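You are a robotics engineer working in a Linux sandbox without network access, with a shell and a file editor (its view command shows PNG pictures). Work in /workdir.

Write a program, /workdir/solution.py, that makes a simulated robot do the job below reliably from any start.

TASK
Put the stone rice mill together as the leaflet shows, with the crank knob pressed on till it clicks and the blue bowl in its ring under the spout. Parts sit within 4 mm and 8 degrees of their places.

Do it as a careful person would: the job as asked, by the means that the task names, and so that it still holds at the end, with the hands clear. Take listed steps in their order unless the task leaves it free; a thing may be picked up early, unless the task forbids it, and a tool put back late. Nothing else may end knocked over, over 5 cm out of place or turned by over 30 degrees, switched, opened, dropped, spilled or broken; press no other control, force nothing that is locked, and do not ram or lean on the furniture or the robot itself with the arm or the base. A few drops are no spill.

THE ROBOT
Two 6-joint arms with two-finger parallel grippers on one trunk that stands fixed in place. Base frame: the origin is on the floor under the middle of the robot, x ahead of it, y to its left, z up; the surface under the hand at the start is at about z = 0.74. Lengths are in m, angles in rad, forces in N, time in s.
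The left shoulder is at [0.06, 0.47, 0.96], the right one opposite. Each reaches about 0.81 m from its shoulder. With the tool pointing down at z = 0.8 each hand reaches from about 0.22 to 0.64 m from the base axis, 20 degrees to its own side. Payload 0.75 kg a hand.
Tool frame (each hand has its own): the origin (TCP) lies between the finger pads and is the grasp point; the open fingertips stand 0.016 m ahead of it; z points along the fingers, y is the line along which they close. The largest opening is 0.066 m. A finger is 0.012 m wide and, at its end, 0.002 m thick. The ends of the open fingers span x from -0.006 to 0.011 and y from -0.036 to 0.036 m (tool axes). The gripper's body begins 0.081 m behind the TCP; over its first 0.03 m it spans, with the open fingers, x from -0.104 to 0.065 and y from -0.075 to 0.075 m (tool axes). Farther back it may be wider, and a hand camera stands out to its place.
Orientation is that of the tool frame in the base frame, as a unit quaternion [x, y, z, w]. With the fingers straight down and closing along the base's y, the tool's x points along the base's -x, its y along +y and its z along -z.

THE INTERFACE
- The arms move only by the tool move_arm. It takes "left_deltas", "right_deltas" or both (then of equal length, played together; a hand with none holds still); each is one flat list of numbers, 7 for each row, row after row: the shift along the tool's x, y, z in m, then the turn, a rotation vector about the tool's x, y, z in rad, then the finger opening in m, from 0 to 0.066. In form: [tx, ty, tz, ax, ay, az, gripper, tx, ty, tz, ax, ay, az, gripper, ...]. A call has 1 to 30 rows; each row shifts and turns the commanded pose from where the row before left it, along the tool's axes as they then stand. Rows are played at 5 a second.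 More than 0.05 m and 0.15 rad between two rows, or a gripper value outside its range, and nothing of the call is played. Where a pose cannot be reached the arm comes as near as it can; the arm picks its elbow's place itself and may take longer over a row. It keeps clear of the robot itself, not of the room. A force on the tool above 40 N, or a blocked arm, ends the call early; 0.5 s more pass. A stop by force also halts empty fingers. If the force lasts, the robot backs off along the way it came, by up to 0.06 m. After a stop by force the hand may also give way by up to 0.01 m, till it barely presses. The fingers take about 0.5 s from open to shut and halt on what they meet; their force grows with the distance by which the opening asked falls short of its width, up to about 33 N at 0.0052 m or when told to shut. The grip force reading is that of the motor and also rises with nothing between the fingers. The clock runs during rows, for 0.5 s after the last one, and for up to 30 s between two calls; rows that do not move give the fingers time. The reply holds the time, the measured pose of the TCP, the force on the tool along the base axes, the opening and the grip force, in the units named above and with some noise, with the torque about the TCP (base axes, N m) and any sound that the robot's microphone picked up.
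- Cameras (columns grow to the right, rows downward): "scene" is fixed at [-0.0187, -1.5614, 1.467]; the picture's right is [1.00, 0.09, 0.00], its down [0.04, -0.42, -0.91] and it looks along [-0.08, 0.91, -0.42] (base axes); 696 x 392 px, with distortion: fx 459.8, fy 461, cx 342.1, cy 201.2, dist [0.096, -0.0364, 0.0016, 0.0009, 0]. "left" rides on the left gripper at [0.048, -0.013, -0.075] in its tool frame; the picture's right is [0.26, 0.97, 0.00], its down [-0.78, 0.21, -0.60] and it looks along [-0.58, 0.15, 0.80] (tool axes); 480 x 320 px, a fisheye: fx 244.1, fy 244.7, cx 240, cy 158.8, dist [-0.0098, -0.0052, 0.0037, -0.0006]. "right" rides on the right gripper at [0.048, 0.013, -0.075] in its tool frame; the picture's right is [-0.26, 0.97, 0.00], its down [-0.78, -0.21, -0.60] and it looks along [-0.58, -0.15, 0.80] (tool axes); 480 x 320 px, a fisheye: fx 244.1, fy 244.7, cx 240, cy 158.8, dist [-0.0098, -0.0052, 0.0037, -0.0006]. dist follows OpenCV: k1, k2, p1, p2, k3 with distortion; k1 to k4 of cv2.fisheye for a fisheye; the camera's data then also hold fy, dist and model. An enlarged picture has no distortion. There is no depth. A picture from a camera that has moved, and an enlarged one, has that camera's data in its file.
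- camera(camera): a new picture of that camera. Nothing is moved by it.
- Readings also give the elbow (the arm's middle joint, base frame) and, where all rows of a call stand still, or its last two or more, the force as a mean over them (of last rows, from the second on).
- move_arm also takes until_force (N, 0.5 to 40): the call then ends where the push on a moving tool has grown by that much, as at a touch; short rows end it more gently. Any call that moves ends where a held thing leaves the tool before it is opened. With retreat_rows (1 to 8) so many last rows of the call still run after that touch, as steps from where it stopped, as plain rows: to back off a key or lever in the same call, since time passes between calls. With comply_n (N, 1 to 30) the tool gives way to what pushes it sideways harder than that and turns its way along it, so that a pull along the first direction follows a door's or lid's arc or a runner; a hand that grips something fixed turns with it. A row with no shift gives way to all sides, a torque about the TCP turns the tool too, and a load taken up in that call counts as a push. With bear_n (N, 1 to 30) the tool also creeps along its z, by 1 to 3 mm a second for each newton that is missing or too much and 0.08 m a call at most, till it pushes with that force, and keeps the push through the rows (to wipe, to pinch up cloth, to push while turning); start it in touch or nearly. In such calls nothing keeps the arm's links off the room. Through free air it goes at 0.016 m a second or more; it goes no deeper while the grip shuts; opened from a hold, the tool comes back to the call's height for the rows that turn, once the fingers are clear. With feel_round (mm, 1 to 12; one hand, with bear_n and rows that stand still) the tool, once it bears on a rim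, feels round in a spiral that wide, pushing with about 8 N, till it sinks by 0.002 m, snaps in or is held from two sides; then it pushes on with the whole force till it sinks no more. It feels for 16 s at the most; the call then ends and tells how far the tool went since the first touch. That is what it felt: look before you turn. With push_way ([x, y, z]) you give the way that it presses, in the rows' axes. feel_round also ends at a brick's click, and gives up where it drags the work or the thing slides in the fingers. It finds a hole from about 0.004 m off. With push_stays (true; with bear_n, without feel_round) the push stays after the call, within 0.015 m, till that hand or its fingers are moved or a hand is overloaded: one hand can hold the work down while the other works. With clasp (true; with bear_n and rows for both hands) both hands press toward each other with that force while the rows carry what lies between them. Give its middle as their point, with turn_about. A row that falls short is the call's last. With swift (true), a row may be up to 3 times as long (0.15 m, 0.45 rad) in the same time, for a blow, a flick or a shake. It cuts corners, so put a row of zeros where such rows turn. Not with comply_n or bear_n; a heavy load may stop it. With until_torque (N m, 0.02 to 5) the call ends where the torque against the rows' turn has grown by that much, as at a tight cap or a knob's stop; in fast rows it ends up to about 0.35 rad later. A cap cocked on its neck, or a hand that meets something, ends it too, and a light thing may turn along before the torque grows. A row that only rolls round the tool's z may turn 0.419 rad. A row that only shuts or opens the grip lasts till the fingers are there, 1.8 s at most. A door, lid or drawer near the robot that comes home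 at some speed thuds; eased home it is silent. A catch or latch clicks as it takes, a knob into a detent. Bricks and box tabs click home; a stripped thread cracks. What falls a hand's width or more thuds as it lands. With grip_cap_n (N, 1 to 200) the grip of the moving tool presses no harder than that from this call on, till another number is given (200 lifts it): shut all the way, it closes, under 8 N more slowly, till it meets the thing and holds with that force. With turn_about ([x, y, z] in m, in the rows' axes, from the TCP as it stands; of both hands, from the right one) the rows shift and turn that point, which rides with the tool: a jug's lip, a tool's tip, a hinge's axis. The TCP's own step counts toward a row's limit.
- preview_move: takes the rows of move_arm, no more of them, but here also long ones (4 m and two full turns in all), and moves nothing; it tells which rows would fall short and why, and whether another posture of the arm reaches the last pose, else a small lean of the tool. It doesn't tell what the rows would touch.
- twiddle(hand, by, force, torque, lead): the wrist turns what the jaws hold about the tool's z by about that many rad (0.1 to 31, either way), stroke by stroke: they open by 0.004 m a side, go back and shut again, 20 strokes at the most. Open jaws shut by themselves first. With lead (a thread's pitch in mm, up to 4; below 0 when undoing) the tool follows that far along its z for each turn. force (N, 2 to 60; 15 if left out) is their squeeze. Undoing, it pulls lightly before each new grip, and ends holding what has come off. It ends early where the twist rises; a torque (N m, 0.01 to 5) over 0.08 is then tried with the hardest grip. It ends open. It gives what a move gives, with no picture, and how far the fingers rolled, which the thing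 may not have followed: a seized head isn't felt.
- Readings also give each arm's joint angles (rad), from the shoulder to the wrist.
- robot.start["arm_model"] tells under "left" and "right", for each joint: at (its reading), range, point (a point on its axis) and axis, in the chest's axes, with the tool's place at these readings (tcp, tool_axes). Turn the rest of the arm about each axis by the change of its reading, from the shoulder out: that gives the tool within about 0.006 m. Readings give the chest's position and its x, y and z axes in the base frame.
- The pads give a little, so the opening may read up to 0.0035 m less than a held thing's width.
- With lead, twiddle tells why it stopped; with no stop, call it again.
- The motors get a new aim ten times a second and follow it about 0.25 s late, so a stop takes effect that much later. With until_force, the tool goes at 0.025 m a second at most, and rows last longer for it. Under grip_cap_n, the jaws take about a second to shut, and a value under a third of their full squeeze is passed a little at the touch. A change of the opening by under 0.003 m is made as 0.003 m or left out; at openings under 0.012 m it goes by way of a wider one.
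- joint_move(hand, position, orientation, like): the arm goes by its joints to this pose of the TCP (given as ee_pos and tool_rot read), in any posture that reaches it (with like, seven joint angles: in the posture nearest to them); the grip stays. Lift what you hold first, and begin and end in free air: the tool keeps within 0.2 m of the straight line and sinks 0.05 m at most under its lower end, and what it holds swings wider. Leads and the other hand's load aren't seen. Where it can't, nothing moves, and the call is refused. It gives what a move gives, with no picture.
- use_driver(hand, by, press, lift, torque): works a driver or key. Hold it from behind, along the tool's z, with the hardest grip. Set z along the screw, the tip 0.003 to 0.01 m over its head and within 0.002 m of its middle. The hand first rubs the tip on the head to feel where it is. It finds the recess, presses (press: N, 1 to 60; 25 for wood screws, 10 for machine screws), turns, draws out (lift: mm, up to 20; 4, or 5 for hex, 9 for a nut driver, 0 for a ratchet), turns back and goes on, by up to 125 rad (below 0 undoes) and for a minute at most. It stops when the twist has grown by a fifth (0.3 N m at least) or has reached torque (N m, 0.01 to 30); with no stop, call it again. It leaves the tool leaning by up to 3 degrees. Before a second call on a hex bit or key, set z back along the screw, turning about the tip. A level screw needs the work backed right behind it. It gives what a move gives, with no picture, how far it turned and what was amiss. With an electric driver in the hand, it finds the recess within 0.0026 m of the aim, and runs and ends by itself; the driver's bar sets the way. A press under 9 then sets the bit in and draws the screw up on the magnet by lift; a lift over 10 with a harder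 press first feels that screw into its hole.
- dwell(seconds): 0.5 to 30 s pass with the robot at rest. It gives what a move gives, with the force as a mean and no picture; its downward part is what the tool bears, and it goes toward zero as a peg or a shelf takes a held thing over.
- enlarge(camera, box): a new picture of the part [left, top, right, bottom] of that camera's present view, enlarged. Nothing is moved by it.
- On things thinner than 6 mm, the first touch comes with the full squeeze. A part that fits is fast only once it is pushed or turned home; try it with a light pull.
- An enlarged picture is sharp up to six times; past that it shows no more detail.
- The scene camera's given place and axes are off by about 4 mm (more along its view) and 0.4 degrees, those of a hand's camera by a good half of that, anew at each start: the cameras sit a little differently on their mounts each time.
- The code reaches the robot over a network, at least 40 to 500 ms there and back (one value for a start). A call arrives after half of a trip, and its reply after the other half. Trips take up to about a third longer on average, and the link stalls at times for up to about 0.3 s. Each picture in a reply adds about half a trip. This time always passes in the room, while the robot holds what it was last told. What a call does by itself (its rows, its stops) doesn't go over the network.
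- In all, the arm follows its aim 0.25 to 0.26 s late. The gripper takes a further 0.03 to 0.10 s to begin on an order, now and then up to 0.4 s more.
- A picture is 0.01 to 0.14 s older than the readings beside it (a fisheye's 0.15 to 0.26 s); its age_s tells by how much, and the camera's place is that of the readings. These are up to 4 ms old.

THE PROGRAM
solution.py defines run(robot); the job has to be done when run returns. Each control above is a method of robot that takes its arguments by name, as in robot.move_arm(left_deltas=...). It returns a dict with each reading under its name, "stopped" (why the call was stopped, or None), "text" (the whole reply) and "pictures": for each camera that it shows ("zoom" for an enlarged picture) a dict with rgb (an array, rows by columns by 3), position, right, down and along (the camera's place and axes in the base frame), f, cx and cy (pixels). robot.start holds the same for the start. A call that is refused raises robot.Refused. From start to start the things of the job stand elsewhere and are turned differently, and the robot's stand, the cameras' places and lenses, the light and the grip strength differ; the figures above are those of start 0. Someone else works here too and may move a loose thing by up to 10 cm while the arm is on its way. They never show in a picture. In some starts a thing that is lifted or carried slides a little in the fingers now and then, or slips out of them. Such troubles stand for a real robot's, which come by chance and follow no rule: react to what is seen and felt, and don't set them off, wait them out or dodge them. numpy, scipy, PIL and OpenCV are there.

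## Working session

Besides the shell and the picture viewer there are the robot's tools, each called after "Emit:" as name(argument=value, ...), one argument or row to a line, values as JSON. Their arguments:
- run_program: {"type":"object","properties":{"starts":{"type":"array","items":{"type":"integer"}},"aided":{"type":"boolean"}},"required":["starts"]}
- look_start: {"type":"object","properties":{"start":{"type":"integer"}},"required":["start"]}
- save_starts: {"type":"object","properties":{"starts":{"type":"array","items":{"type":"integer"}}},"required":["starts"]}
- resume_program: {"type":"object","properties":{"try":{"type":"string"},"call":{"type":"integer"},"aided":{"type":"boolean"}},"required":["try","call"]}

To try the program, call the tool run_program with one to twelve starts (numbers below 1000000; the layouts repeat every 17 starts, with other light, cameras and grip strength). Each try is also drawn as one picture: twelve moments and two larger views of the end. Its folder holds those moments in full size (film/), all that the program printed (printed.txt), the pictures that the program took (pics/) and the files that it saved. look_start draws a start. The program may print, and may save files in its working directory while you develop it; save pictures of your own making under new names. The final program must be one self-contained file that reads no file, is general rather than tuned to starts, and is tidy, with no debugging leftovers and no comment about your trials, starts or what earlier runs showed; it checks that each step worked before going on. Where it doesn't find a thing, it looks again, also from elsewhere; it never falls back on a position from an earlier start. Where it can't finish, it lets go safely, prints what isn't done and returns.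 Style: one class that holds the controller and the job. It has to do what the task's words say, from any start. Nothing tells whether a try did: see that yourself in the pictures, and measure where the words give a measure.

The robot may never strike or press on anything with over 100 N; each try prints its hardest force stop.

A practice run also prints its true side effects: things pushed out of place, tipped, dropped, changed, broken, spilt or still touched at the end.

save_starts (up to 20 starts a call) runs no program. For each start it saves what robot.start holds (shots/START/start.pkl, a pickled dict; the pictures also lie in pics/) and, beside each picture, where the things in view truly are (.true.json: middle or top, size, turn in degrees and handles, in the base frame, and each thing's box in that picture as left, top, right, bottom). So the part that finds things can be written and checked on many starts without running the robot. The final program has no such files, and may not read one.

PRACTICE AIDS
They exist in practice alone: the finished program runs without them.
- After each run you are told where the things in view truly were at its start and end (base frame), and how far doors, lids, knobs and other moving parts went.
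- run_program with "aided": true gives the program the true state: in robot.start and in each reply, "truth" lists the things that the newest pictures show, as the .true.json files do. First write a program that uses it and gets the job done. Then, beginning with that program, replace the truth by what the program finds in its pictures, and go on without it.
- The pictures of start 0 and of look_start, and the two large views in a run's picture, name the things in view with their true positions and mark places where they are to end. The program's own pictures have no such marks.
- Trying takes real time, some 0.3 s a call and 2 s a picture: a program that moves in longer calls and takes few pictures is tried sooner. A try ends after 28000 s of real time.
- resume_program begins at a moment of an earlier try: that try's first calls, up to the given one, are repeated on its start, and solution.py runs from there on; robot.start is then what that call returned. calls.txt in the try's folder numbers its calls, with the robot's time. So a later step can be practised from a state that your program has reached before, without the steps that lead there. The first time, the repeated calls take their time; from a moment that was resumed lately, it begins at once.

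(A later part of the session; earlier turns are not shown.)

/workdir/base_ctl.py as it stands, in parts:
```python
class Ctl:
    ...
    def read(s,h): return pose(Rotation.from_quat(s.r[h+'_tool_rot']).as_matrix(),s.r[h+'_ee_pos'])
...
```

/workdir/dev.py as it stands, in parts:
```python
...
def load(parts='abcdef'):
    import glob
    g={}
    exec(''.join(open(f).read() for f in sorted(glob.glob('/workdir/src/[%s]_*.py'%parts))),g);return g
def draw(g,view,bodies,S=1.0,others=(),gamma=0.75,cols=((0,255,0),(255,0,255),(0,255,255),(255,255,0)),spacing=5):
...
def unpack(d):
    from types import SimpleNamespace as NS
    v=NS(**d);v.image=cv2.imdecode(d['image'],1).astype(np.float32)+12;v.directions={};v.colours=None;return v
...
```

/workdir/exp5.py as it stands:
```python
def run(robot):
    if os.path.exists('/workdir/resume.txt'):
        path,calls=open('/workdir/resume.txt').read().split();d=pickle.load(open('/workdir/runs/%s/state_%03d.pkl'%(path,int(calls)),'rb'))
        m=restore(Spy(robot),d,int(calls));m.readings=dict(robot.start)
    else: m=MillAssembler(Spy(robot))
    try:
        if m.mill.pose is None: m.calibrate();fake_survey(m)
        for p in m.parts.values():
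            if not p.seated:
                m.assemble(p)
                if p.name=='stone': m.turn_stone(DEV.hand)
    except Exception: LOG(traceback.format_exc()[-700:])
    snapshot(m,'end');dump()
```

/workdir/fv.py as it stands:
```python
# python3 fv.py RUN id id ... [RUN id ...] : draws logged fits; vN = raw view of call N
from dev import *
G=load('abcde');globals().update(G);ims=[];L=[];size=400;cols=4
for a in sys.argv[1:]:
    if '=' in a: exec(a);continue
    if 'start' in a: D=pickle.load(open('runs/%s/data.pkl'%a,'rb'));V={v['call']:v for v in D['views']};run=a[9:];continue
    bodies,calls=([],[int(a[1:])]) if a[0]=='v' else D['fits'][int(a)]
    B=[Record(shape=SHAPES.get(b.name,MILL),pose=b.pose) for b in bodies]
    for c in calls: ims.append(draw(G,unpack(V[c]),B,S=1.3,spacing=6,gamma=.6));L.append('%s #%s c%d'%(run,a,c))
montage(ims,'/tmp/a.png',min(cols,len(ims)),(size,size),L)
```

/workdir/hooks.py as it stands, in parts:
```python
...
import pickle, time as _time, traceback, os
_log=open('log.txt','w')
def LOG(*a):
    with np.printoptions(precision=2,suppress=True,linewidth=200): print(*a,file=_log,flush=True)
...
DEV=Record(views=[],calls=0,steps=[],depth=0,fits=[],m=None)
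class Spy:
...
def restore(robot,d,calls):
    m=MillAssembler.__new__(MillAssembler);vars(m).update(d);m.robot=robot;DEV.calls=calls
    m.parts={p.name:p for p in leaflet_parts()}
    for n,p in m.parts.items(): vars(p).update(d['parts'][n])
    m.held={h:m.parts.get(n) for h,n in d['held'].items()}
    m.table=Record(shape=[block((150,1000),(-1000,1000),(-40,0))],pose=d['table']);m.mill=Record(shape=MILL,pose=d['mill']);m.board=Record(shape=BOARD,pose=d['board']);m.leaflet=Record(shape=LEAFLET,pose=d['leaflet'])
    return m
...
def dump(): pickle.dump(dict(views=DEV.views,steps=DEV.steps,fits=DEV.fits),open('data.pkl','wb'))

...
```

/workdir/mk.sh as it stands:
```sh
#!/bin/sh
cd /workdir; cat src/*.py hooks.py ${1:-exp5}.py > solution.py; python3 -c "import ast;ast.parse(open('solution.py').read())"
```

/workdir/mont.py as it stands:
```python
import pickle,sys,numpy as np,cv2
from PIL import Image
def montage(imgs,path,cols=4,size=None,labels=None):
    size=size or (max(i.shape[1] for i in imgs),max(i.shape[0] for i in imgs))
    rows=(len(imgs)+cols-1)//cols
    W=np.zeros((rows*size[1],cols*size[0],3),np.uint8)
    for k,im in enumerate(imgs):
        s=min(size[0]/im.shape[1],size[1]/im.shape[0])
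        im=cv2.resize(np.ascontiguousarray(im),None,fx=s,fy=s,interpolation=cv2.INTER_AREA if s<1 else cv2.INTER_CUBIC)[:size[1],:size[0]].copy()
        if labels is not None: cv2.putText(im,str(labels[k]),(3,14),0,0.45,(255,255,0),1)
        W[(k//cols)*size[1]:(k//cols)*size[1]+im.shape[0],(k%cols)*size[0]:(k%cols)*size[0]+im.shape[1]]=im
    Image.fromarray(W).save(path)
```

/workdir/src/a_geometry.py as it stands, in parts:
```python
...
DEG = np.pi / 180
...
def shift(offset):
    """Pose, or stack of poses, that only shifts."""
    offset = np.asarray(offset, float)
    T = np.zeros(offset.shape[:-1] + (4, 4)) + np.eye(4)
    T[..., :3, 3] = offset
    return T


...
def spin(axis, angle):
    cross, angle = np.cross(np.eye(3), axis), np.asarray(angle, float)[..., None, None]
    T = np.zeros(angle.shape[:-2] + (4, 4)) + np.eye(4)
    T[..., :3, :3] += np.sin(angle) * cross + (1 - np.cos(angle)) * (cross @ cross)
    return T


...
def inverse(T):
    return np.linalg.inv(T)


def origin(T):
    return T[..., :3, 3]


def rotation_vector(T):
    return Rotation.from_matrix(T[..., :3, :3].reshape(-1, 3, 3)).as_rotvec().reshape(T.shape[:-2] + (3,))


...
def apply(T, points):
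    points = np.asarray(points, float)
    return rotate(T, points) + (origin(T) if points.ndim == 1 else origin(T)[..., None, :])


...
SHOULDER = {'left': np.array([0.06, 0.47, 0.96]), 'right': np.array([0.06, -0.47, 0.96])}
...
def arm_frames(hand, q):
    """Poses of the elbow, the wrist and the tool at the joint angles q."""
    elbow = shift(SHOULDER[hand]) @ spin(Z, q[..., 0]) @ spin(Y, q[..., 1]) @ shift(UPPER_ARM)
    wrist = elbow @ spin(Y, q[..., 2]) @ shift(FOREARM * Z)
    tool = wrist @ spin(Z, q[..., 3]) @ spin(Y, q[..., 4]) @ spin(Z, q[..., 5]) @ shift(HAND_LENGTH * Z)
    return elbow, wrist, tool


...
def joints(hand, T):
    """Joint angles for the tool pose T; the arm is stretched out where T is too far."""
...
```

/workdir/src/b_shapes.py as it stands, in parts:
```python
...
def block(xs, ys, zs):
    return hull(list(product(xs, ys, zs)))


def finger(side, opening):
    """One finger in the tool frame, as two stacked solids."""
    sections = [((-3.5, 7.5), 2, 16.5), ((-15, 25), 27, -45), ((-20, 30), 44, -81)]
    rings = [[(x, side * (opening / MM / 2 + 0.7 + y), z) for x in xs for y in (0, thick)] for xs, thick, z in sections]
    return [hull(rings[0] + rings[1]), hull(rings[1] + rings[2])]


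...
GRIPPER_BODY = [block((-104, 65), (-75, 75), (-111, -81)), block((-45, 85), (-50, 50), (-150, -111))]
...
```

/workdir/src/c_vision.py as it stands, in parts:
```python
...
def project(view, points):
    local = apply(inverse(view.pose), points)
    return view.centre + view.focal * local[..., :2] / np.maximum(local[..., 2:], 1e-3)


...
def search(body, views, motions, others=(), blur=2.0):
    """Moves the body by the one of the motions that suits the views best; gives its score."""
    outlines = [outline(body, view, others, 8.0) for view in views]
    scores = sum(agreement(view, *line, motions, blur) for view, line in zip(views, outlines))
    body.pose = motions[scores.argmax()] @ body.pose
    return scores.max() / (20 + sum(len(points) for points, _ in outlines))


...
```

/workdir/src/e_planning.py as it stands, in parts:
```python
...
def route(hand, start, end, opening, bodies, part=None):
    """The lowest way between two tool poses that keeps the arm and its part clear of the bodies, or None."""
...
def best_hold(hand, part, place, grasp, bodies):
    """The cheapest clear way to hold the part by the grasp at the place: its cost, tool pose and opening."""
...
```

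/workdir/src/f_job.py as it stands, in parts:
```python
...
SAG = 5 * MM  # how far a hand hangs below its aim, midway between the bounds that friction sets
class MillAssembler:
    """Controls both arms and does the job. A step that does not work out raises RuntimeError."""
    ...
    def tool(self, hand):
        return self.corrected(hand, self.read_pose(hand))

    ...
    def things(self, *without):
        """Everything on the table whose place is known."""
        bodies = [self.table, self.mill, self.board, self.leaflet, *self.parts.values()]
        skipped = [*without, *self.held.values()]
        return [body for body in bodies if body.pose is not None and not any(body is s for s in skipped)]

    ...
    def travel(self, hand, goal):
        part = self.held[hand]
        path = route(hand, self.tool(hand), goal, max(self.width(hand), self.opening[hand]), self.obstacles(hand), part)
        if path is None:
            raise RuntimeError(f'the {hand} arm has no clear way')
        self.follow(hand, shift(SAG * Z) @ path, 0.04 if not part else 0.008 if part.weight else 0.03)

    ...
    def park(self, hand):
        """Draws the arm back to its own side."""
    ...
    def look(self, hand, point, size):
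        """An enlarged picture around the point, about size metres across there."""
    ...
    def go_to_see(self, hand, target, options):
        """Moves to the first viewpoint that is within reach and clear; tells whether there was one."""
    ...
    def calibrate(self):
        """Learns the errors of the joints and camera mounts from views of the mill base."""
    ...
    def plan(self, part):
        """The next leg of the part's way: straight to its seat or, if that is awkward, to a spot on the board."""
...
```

View /workdir/runs/021_start4/film.png

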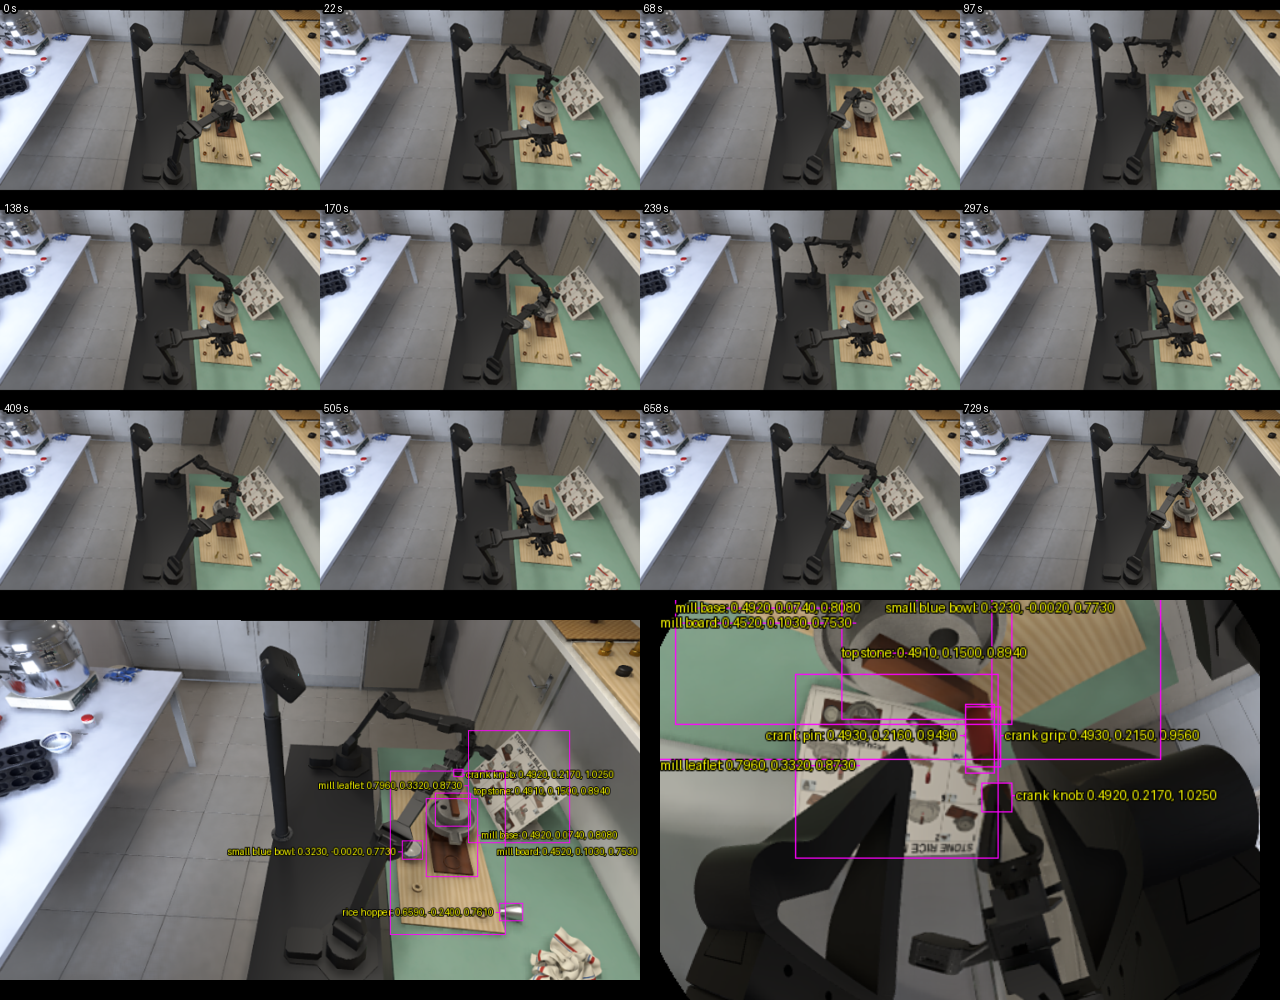

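```bash
cd /workdir; sed -n '/push_bar c245/,$p' runs/021_start6/log.txt | cut -c1-150 | head -24; echo; sed -n '/push_bar c196/,/pushed by/p' runs/021_start0/log.txt | cut -c1-150 | tail -22; sed -n '266,270p' runs/021_start0/calls.txt | cut -c1-300
```

```text
 push_bar c245 -22.4
    s249 err [ -0.4   2.2 -11.9] [ 0.2 -1.  -0. ] aim [ 0.7  3.9 17. ] F [22. -0.  2.]
    s250 err [-0.1  1.  -7.3] [-0.1 -0.9  0.1] aim [ 0.8  4.2 18.1] F [22. -0.  1.]
    s251 err [-0.4  0.9 -5.3] [-0.2 -0.2  0.1] aim [ 0.5  4.8 18.7] F [22. -2.  1.]
    s252 err [ 0.2  0.1 -3.7] [-0.1 -0.2  0.1] aim [ 0.8  4.6 18.7] F [20. -1.  1.]
    s253 err [ 0.7  0.2 -2.3] [-0.2 -0.2  0. ] aim [ 1.6  4.8 18.7] F [22. -0.  1.]
    s254 err [ 0.1 -1.3 -0.3] [ 0.1  0.3 -0. ] aim [ 1.5  3.5 19.2] F [21. -1.  1.]
  approached c254 [-0.7 -1.1 -0.3]
    s255 err [  1.6 -10.1  -7. ] [0.2 0.5 2.1] aim [ 2.9  3.6 12.4] F [-12.   0.  -4.]
    s256 err [-0.2 -4.3 -7.3] [ 0.1  0.8 -1.5] aim [3.7 7.3 7.1] F [-20.  -2.   0.]
    s257 err [-1.6 -1.5 -7.3] [ 0.3  0.4 -0.7] aim [ 4.  13.5  2. ] F [-21.  -2.   2.]
    s258 err [-2.3 -2.1 -7.1] [ 0.3  0.2 -0.4] aim [ 4.3 18.8 -3. ] F [-24.  -3.   9.]
    s259 err [-3.  -3.1 -6.7] [0.2 0.5 0.1] aim [ 4.3 23.  -7.6] F [-18.  -6.  20.]
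    s260 err [-4.2 -4.7 -6.5] [-0.   0.7 -0.8] aim [  3.1  24.7 -12.3] F [-26.  -4.  20.]
    s261 err [-4.4 -4.  -6.2] [ 0.1  0.9 -1.6] aim [  1.   23.9 -16.6] F [-26.  -5.  18.]
    s262 err [-1.7  0.1 -5.8] [ 0.1  0.8 -2.3] aim [  0.4  24.7 -20.6] F [-27.  -5.  22.]
    s263 err [-1.3  0.6 -5.7] [ 0.1  0.6 -0.8] aim [ -0.2  25.7 -24.6] F [-26.  -5.  26.]
    s264 err [-1.2  0.6 -5.6] [ 0.1  0.6 -0. ] aim [ -0.7  26.9 -28.5] F [-22.  -5.  31.]
  STOP stopped in row 1 (left hand): the force on the tool passed its limit at 40 N (the readings are from after the stop); the commanded pose is now 
  RAISE steer the left arm was stopped: stopped in row 1 (left hand): the force on the tool passed its limit at 40 N (the readings are from after the 
~~~~^^^^^^^^^^^^^^^^^^^^^^^^^^^^^^^^^^^^^^^^^^^^^^^^^^^^^^^^^^^^^^^^^^^^^^^^^^^^^^
  File "solution.py", line 1558, in g
    try: r=f(m,*a,**k)
           ~^^^^^^^^^^

    s206 err [-0.2  0.4 -2.6] [ 0.1 -0.1 -0.1] aim [ 3.6 -1.6 18.9] F [18.  0.  0.]
    s207 err [ 0.2  0.4 -1.1] [ 0.1 -0.1 -0.1] aim [ 3.9 -1.4 18.9] F [20. -0.  1.]
    s208 err [0.7 0.5 2.3] [-0.1  0.1  0.2] aim [ 4.5 -1.  20.9] F [22. -1.  0.]
  approached c208 [ 0.8 -0.2  2.3]
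    s209 err [ 6.3 -5.2  2.6] [ 0.1 -0.2  2.6] aim [ 6.3  1.7 22.8] F [-0.  1. -6.]
    s210 err [ 3.9 -5.1  2.1] [-0.6 -0.3 -0.7] aim [ 6.5  4.  24.2] F [ 4. -1. -6.]
    s211 err [ 0.8 -1.5 -0.4] [ 0.4  0.1 -0.7] aim [ 4.9 10.3 23.3] F [19. -3. -1.]
    s212 err [ 0.2 -1.1 -1.6] [ 0.1  0.6 -0.2] aim [ 3.3 17.1 21.8] F [22. -3.  0.]
    s213 err [ 0.9 -3.4 -2.1] [0.2 0.5 0.4] aim [ 2.6 21.5 20.1] F [23. -4.  1.]
    s214 err [ 1.  -4.9 -3.2] [ 0.   0.3 -0.5] aim [ 2.3 24.5 17.4] F [12. -6. -0.]
    s215 err [ 0.5 -5.  -3.8] [-0.1  0.3 -0.9] aim [ 2.  27.5 14.5] F [12. -5. -1.]
    s216 err [ 0.6 -4.4 -4.5] [ 0.3  0.6 -1. ] aim [ 2.4 31.1 11.2] F [ 1. -7.  4.]
    s217 err [ 0.5 -5.7 -5.2] [ 0.2  0.7 -0.6] aim [ 3.  33.5  7.2] F [-2. -7.  5.]
    s218 err [ -0.  -11.3  -6.4] [ 0.1  0.7 -1.7] aim [ 3.6 30.3  2.3] F [-16.  -7.   5.]
    s219 err [-1.2 -8.  -6.7] [-0.2  0.1 -3.2] aim [ 2.9 26.1 -2.6] F [-19.  -6.   9.]
  stone#13 c220 left -8.4 match 0.81
    s221 err [-2.1 -7.3 -6. ] [ 0.   0.5 -2.6] aim [ 2.7 24.6 -6.7] F [-19.  -6.  11.]
    s222 err [-0.7 -3.1 -5.6] [ 0.   0.7 -2.8] aim [  2.8  23.8 -10.6] F [-22.  -5.  14.]
    s223 err [-1.  -3.1 -5.3] [ 0.1  0.8 -1.4] aim [  2.   21.7 -14.3] F [-21.  -5.  14.]
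  stone#14 c224 left 1.7 match 0.68
  stone#15 c225 left 1.9 match 0.67
  pushed by left
266 382.3 s move_arm
267 384.4 s move_arm
268 386.4 s move_arm
269 387.3 s move_arm
270 390.3 s move_arm
```

```bash
cd /workdir; python3 - <<'E'
import pickle,numpy as np
r=pickle.load(open('runs/021_start0/rec.pkl','rb'));print(type(r),len(r));x=r[268] if isinstance(r,list) else r;print(str(x)[:900])
E
```

```text
Traceback (most recent call last):
  File "<stdin>", line 2, in <module>
FileNotFoundError: [Errno 2] No such file or directory: 'runs/021_start0/rec.pkl'
```

```bash
cd /workdir; export OMP_NUM_THREADS=1; cat > st.py <<'E'
# python3 st.py RUN first last : joint-level view of logged steps
from dev import *
G=load('ab');globals().update(G)
D=pickle.load(open('runs/%s/data.pkl'%sys.argv[1],'rb'))
for s in D['steps']:
    if int(sys.argv[2])<=s['call']<=int(sys.argv[3]):
        h=s['hand'];q=joints(h,s['tool']);print(s['call'],'z want %.1f tool %.1f aim %.1f'%(s['want'][2,3]*1e3,s['tool'][2,3]*1e3,s['aim'][2,3]*1e3),'q',(q*1e3).round().astype(int),'aim-q',((joints(h,s['aim'])-q)*1e3).round().astype(int))
E
python3 st.py 021_start6 246 264; python3 fv.py 021_start6 14 13; ls runs/021_start6/film
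```

```text
249 z want 925.6 tool 937.5 aim 954.6 q [-639  593 1106    7 1454 -269] aim-q [  5 -38   7   6 -10   7]
250 z want 925.6 tool 933.0 aim 951.1 q [-639  593 1121   12 1437 -266] aim-q [  7 -43  14   3 -17   6]
251 z want 925.6 tool 931.0 aim 949.6 q [-639  585 1141   15 1412 -269] aim-q [ 10 -41   8  -1  -8   8]
252 z want 925.6 tool 929.4 aim 948.1 q [-637  583 1150   13 1404 -267] aim-q [ 10 -39   5  -2  -6   8]
253 z want 925.6 tool 928.0 aim 946.6 q [-637  582 1157   13 1399 -267] aim-q [ 11 -38   2  -3  -7   8]
254 z want 925.6 tool 925.9 aim 945.2 q [-632  580 1167    8 1383 -263] aim-q [  7 -35  -5   0   3   4]
255 z want 925.6 tool 932.7 aim 945.0 q [-617  580 1144    6 1402 -333] aim-q [  5 -19  -9   4  -3   3]
256 z want 925.7 tool 933.0 aim 940.2 q [-611  590 1127    9 1405 -272] aim-q [ 13  -4 -16   3   1  12]
257 z want 925.8 tool 933.1 aim 935.1 q [-607  606 1099    4 1424 -201] aim-q [ 23   2 -11   8  -9  10]
258 z want 925.8 tool 932.9 aim 929.9 q [-602  614 1084    4 1433 -165] aim-q [ 32   8  -4  11 -20  13]
259 z want 925.9 tool 932.6 aim 925.0 q [-595  617 1081    6 1428 -115] aim-q [ 38  18  -6  14 -20   6]
260 z want 925.9 tool 932.4 aim 920.2 q [-587  626 1065   11 1430  -72] aim-q [ 42  25  -3  12 -20  10]
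261 z want 926.0 tool 932.2 aim 915.6 q [-576  636 1048    8 1434    1] aim-q [ 40  29   5  13 -20   9]
262 z want 926.0 tool 931.9 aim 911.3 q [-575  640 1042    8 1438   64] aim-q [ 42  36   6  13 -19  20]
263 z want 926.1 tool 931.8 aim 907.2 q [-574  644 1037    9 1443  102] aim-q [ 44  41   9  14 -21  19]
264 z want 926.1 tool 931.7 aim 903.2 q [-574  644 1037    9 1443  120] aim-q [ 45  49   9  14 -21  16]
00_0s.png
01_18s.png
02_47s.png
03_71s.png
04_93s.png
05_120s.png
06_141s.png
07_177s.png
08_210s.png
09_246s.png
10_305s.png
11_344s.png
```

```bash
cd /workdir; export OMP_NUM_THREADS=1; cat > t23.py <<'E'
from dev import *
import glob
G={};src=''.join(open(f).read() for f in sorted(glob.glob('/workdir/src/*.py')))+open('/workdir/hooks.py').read().replace("open('log.txt','w')","sys.stdout");G['sys']=sys;exec(src,G);globals().update(G)
def state(run,call):
    d=pickle.load(open('runs/%s/state_%03d.pkl'%(run,call),'rb'));return restore(None,d,call)
E
python3 - <<'E'
from t23 import *
m=state('021_start0',248);p=m.parts['pin'];leg=m.plan(p);h=leg.hold.hand;g=inverse(leg.hold.pose)@leg.hold.tool;p.in_hand=inverse(g)
d=best_hold(h,p,leg.place,g,m.things(p));st=shift(.035*Z)@leg.hold.tool
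r=route(h,st,shift((leg.place.lift+SAG)*Z)@d.tool,.012,m.things(p),p)
for T in r[:50:4]:
    e,w,t=arm_frames(h,joints(h,T));print(joints(h,T),origin(T)-SHOULDER[h],origin(w)-SHOULDER[h])
E
python3 -c "
from PIL import Image
import glob
f=sorted(glob.glob('/workdir/runs/021_start0/film/*'));print(f[-2:]);im=Image.open(f[-1]);print(im.size)"; grep -n "arm_model" -r --include=*.py . | head -3
```

```text
SNAP 248 pin
PLAN pin right cost 3.0 40 seat t=358 cpu 0.0
[ 0.14  0.18  2.39  0.82  1.   -2.48] [ 0.22  0.16 -0.12] [0.27 0.04 0.03]
[ 0.05  0.09  2.54  0.79  0.99 -2.57] [ 0.18  0.13 -0.12] [0.23 0.01 0.03]
[-0.08  0.01  2.67  0.72  1.   -2.66] [ 0.14  0.1  -0.12] [ 0.19 -0.02  0.03]
[-0.26 -0.08  2.78  0.61  1.02 -2.76] [ 0.1   0.07 -0.12] [ 0.16 -0.04  0.03]
[-0.17 -0.13  2.68  0.52  1.07 -2.47] [ 0.13  0.07 -0.11] [ 0.18 -0.03  0.06]
[-0.08 -0.15  2.57  0.45  1.09 -2.21] [ 0.16  0.07 -0.09] [ 0.21 -0.02  0.08]
[ 0.02 -0.15  2.46  0.39  1.1  -1.96] [ 0.19  0.07 -0.08] [0.23 0.   0.1 ]
[ 0.11 -0.14  2.36  0.33  1.09 -1.73] [ 0.22  0.08 -0.07] [0.26 0.03 0.12]
[ 0.21 -0.11  2.26  0.27  1.06 -1.51] [ 0.25  0.1  -0.05] [0.27 0.06 0.14]
[ 0.3  -0.08  2.16  0.22  1.03 -1.28] [ 0.28  0.13 -0.04] [0.28 0.09 0.16]
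[ 0.4  -0.04  2.06  0.17  0.99 -1.06] [ 0.31  0.16 -0.02] [0.29 0.12 0.17]
[ 0.49  0.    1.97  0.12  0.94 -0.84] [ 0.33  0.2  -0.01] [0.3  0.16 0.18]
[ 0.59  0.04  1.89  0.07  0.88 -0.62] [0.34 0.24 0.  ] [0.29 0.2  0.19]
['/workdir/runs/021_start0/film/10_359s.png', '/workdir/runs/021_start0/film/11_403s.png']
(640, 400)
./kin0.py:8:    m=d['arm_model'][h]
./runs/005_start4/solution.py:50:        p['state']={k:v for k,v in s.r.items() if k not in('pictures','text','arm_model')};p['cmd']={h:s.cmd[h].copy() for h in s.cmd}
./runs/006_start0/solution.py:50:        p['state']={k:v for k,v in s.r.items() if k not in('pictures','text','arm_model')};p['cmd']={h:s.cmd[h].copy() for h in s.cmd}
```

```bash
cd /workdir; cat > exp9.py <<'E'
def run(robot):
    m=MillAssembler(Spy(robot));h='right';m.park('left');m.park(h)
    def prev(poses):
        rows=[];a=m.aim[h]
        for T in poses:
            s=inverse(a)@T;rows+=[*origin(s),*rotation_vector(s),0.04];a=T
        return robot.preview_move(right_deltas=[float(x) for x in rows])
    first=True
    for bear in(0,45,80):
      for z in(0.78,0.88,1.0):
        out=[]
        for tilt,roll in((0,0),(0,90),(0,160),(-30,0),(30,0)):
            P=lambda r:shift(SHOULDER[h]*[1,1,0]+z*Z)@spin(Z,bear*DEG)@shift(r*X)@spin(Y,np.pi-tilt*DEG)@spin(Z,roll*DEG)
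            rs=np.arange(0.36,0.05,-0.015);o=prev([P(r) for r in rs]);t=o['text']
            if first: LOG(o.keys(),t[:700]);first=False
            import re
            k=re.search(r'row (\d+): ([^;]*)',t);out.append('%d/%d: %s'%(tilt,roll,'%.3f %s q2=%.2f'%(rs[int(k[1])-1],k[2][-12:],joints(h,P(rs[int(k[1])-1]))[2]) if k else '-'))
        LOG(bear,z,' | '.join(out))
    # the other gripper, seen from several sides
    m.travel('left',shift([0.40,0.12,0.93])@spin(Z,-0.8)@spin(Y,np.pi));V=[]
    for b,e in((0,0),(35,5),(-35,5),(0,-15)):
        t=apply(m.tool('left'),[0,0,-0.08])
        if m.go_to_see(h,t,[(d,b,e+k,0) for k in(0,10,20) for d in(.25,.3,.35)]): m.look(h,t,0.3);V.append(m.tool('left'))
    pickle.dump(V,open('tools.pkl','wb'));dump()
E
./mk.sh exp9
```

```text
(no output)
```

Emit:
run_program(
  starts=[0],
)

```text
start 0: the program ran to its end; ended at 20 s after 50 calls; force stops 0; side effects: none; picture: runs/022_start0/film.png
truly, at the start (base frame, m): mill base middle [0.482, -0.097, 0.808], turned -89.0 degrees; pivot peg middle [0.476, -0.524, 0.748], turned -7.0 degrees; bronze bush middle [0.401, -0.327, 0.761], turned -45.0 degrees; top stone middle [0.43, 0.173, 0.782], turned 87.0 degrees; crank pin middle [0.274, -0.318, 0.797], turned 160.0 degrees; crank grip middle [0.323, 0.091, 0.779], turned -126.0 degrees; rice hopper middle [0.516, -0.376, 0.785], turned 49.0 degrees; small blue bowl middle [0.304, -0.102, 0.773], turned -178.0 degrees; crank knob middle [0.311, 0.319, 0.762], turned 133.0 degrees; mill board middle [0.441, -0.071, 0.753], turned -89.0 degrees
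truly, at the end (base frame, m): mill base middle [0.482, -0.097, 0.808], turned -89.0 degrees; pivot peg middle [0.476, -0.524, 0.748], turned -7.0 degrees; bronze bush middle [0.401, -0.327, 0.761], turned -45.0 degrees; top stone middle [0.43, 0.173, 0.782], turned 87.0 degrees; crank pin middle [0.274, -0.318, 0.797], turned 160.0 degrees; crank grip middle [0.323, 0.091, 0.779], turned -126.0 degrees; rice hopper middle [0.516, -0.376, 0.785], turned 49.0 degrees; small blue bowl middle [0.304, -0.102, 0.773], turned -178.0 degrees; crank knob middle [0.311, 0.319, 0.762], turned 133.0 degrees; mill board middle [0.441, -0.071, 0.753], turned -89.0 degrees; mill leaflet middle [0.793, 0.146, 0.873], turned -82.0 degrees
```

```bash
cd /workdir; cat runs/022_start0/log.txt | cut -c1-900
```

```text
dict_keys(['stopped', 'text', 'right hand would fall short', 'pictures']) right hand would fall short: row 14, 15, 16, 17, 18, 19, 20, 21 (row 14: the arm would meet the robot's body; short by 0.008 m and 0.0 rad; no clear posture reaches the last pose from here)
0 0.78 0/0: 0.165 robot's body q2=2.78 | 0/90: 0.180 robot's body q2=2.73 | 0/160: 0.210 robot's body q2=2.63 | -30/0: 0.120 robot's body q2=2.59 | 30/0: 0.210 robot's body q2=2.97
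0 0.88 0/0: 0.105 robot's body q2=2.81 | 0/90: 0.135 robot's body q2=2.73 | 0/160: 0.120 robot's body q2=2.77 | -30/0: 0.120 robot's body q2=2.53 | 30/0: 0.150 robot's body q2=2.99
0 1.0 0/0: - | 0/90: - | 0/160: - | -30/0: - | 30/0: 0.075 robot's body q2=2.61
45 0.78 0/0: 0.240 robot's body q2=2.52 | 0/90: 0.240 robot's body q2=2.52 | 0/160: 0.240 robot's body q2=2.52 | -30/0: 0.210 robot's body q2=2.26 | 30/0: 0.285 robot's body q2=2.72
45 0.88 0/0: 0.105 robot's body q2=2.81 | 0/90: 0.150 robot's body q2=2.69 | 0/160: 0.120 robot's body q2=2.77 | -30/0: 0.120 robot's body q2=2.53 | 30/0: 0.165 robot's body q2=2.96
45 1.0 0/0: - | 0/90: - | 0/160: - | -30/0: - | 30/0: 0.090 robot's body q2=2.62
80 0.78 0/0: 0.360 robot's body q2=2.06 | 0/90: 0.360 robot's body q2=2.06 | 0/160: 0.360 robot's body q2=2.06 | -30/0: 0.360 robot's body q2=1.61 | 30/0: 0.360 robot's body q2=2.45
80 0.88 0/0: 0.105 robot's body q2=2.81 | 0/90: 0.135 robot's body q2=2.73 | 0/160: 0.120 robot's body q2=2.77 | -30/0: 0.105 robot's body q2=2.58 | 30/0: 0.165 robot's body q2=2.96
80 1.0 0/0: - | 0/90: - | 0/160: - | -30/0: - | 30/0: 0.060 robot's body q2=2.61
```

```bash
cd /workdir; export OMP_NUM_THREADS=1; python3 - <<'E'
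from dev import *
G=load('abcde');globals().update(G)
D=pickle.load(open('runs/022_start0/data.pkl','rb'));V=pickle.load(open('runs/022_start0/tools.pkl','rb'));ims=[]
for v,T in zip(D['views'],V):
    v=unpack(v);v.blockers=[];ims.append(draw(G,v,[Record(shape=GRIPPER_BODY+finger(1,.066)+finger(-1,.066),pose=T)],S=1.2,gamma=.45));print(apply(inverse(T),origin(v.pose))*1e3)
montage(ims,'/tmp/a.png',2,(560,560),['']*4)
E
```

```text
Traceback (most recent call last):
AttributeError: '_idat' object has no attribute 'fileno'

During handling of the above exception, another exception occurred:

Traceback (most recent call last):
  File "<stdin>", line 6, in <module>
  File "/workdir/mont.py", line 12, in montage
    Image.fromarray(W).save(path)
    ~~~~~~~~~~~~~~~~~~~~~~~^^^^^^
ValueError: cannot write empty image
```

View /tmp/a.png

```bash
cd /workdir; cat > exp9.py <<'E'
def run(robot):
    m=MillAssembler(Spy(robot));h='right';m.calibrate();m.park('left');m.park(h);V=[]
    P=lambda roll,tilt:shift([0.42,0.14,0.97])@spin(Z,-0.75)@spin(Y,np.pi-tilt*DEG)@spin(Z,roll*DEG)
    m.travel('left',P(0,0));t=apply(m.tool('left'),[0,0,-0.08])
    LOG(m.go_to_see(h,t,[(d,b,e,0) for e in(0,5,10,15,20,25,30) for d in(.25,.3,.35,.4) for b in(0,20,-20)]))
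    for roll,tilt in((0,0),(90,0),(-90,0),(0,40),(90,40),(-90,40)):
        m.travel('left',P(roll,tilt));m.look(h,apply(m.tool('left'),[0,0,-0.08]),0.28);V.append(m.tool('left'))
    pickle.dump(V,open('tools.pkl','wb'));DEV.views=DEV.views[-6:];dump()
E
./mk.sh exp9
```

```text
(no output)
```

Emit:
run_program(
  starts=[4],
)

```text
start 4: the program ran to its end; ended at 119 s after 54 calls; force stops 0; side effects: none; picture: runs/023_start4/film.png
truly, at the start (base frame, m): mill base middle [0.492, 0.074, 0.808], turned -91.0 degrees; pivot peg middle [0.366, -0.223, 0.775], turned 30.0 degrees; bronze bush middle [0.299, -0.254, 0.761], turned 115.0 degrees; top stone middle [0.546, 0.342, 0.782], turned -83.0 degrees; crank pin middle [0.376, -0.279, 0.797], turned 21.0 degrees; crank grip middle [0.322, 0.176, 0.779], turned 125.0 degrees; rice hopper middle [0.659, -0.24, 0.761], turned 86.0 degrees; small blue bowl middle [0.323, -0.001, 0.773], turned 96.0 degrees; crank knob middle [0.303, 0.113, 0.762], turned -76.0 degrees; mill board middle [0.452, 0.103, 0.753], turned -91.0 degrees
truly, at the end (base frame, m): mill base middle [0.492, 0.074, 0.808], turned -91.0 degrees; pivot peg middle [0.366, -0.223, 0.775], turned 30.0 degrees; bronze bush middle [0.299, -0.254, 0.761], turned 115.0 degrees; top stone middle [0.546, 0.342, 0.782], turned -83.0 degrees; crank pin middle [0.376, -0.279, 0.797], turned 21.0 degrees; crank grip middle [0.322, 0.176, 0.779], turned 125.0 degrees; rice hopper middle [0.659, -0.24, 0.761], turned 86.0 degrees; small blue bowl middle [0.323, -0.001, 0.773], turned 96.0 degrees; crank knob middle [0.303, 0.113, 0.762], turned -76.0 degrees; mill board middle [0.452, 0.103, 0.753], turned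 -91.0 degrees; mill leaflet middle [0.796, 0.332, 0.873], turned -80.0 degrees
```

```bash
cd /workdir; export OMP_NUM_THREADS=1; cat runs/023_start4/log.txt; cat > t24.py <<'E'
from dev import *
G=load('abcde');globals().update(G)
D=pickle.load(open('runs/023_start4/data.pkl','rb'));V=pickle.load(open('runs/023_start4/tools.pkl','rb'));ims=[]
for v,T in zip(D['views'],V):
    v=unpack(v);v.blockers=[];ims.append(draw(G,v,[Record(shape=GRIPPER_BODY+finger(1,.066)+finger(-1,.066),pose=T)],S=1.2,gamma=.45));print(apply(inverse(T),origin(v.pose))*1e3)
montage(ims,'/tmp/a.png',3,(500,500),['']*6)
E
python3 t24.py
```

```text
calibrated 38 [500.29 131.11 752.9 ] -90.8301981715794 cpu 27
True
[-205.17 -347.06  -87.69]
[-349.19  200.78  -89.13]
[ 346.18 -203.71  -91.78]
[-214.26 -345.82   59.86]
[-344.38  216.27   60.22]
[ 344.19 -215.03   60.86]
```

View /tmp/a.png

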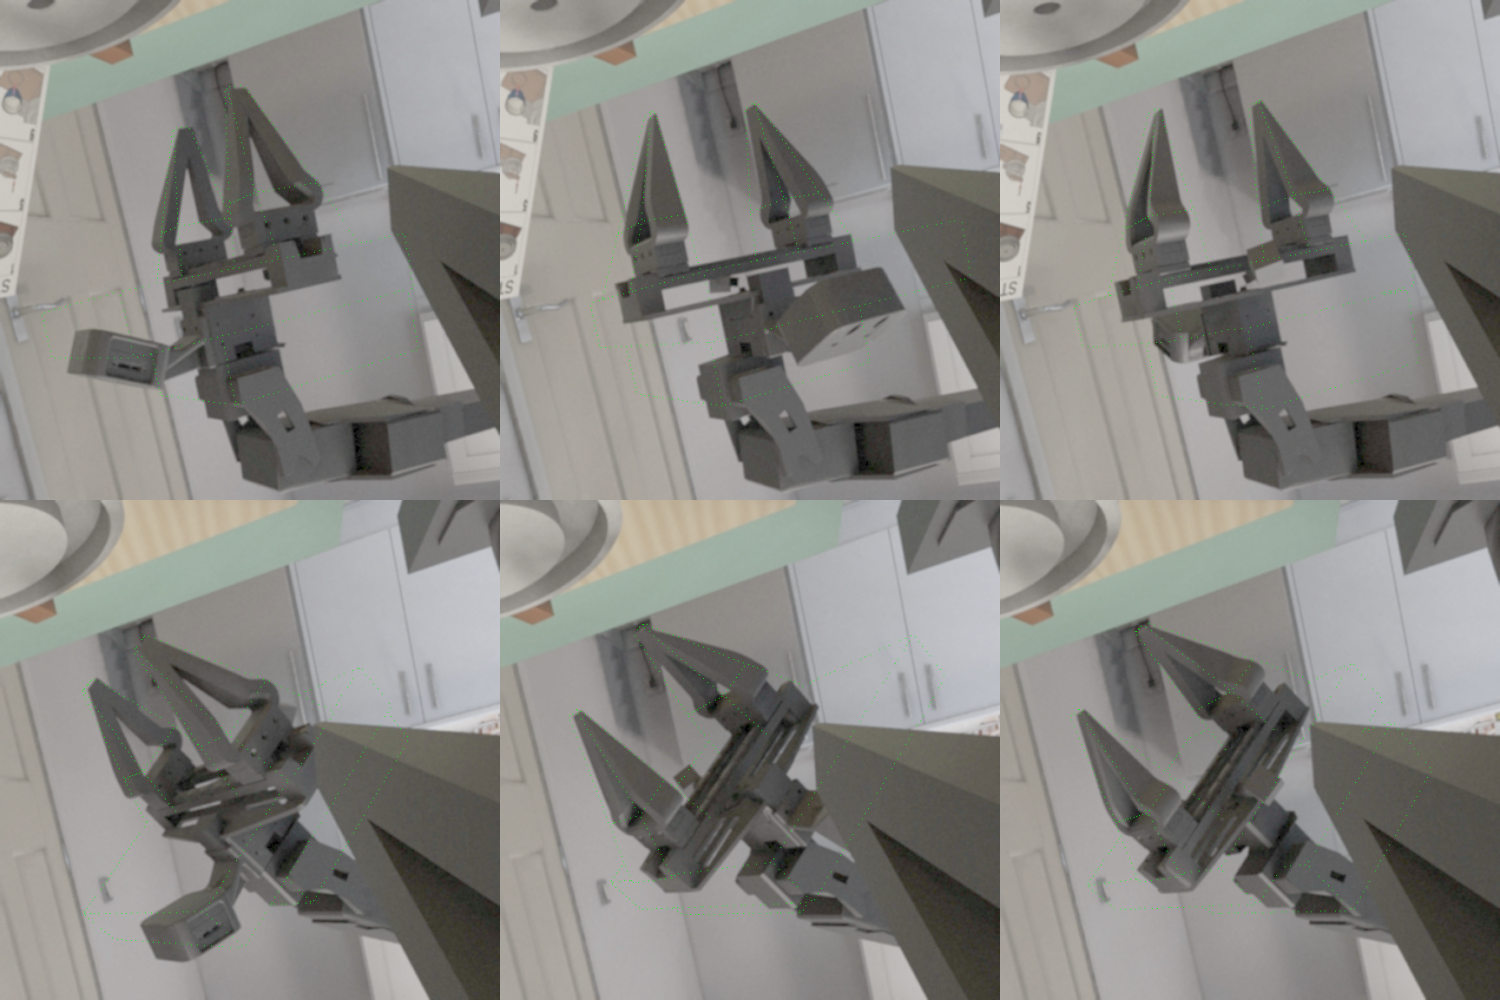

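```bash
cd /workdir; export OMP_NUM_THREADS=1; python3 - <<'E'
from dev import *
G=load('abcde');globals().update(G)
D=pickle.load(open('runs/023_start4/data.pkl','rb'));V=pickle.load(open('runs/023_start4/tools.pkl','rb'));ims=[]
NEW=[block((-20,24),(-76,76),(-111,-81)),block((-105,-45),(-25,25),(-140,-81)),block((24,66),(-30,30),(-105,-72)),block((-45,35),(-32,32),(-160,-111))]
for k,(v,T) in enumerate(zip(D['views'],V)):
    if k not in(0,1,2,3): continue
    v=unpack(v);v.blockers=[];im=draw(G,v,[],S=1.6,gamma=.45)
    for s,c in zip(NEW+finger(1,.066)+finger(-1,.066),[(0,255,0),(255,0,255),(0,255,255),(255,255,0)]+[(255,0,0)]*4):
        for a,b,_,_ in s.edges: cv2.line(im,*[tuple(int(x) for x in project(v,apply(T,p))*1.6) for p in(a,b)],c,1,cv2.LINE_AA)
    ims.append(im[60:,:680])
montage(ims,'/tmp/a.png',2,(560,580),['']*6)
E
```

```text
(no output)
```

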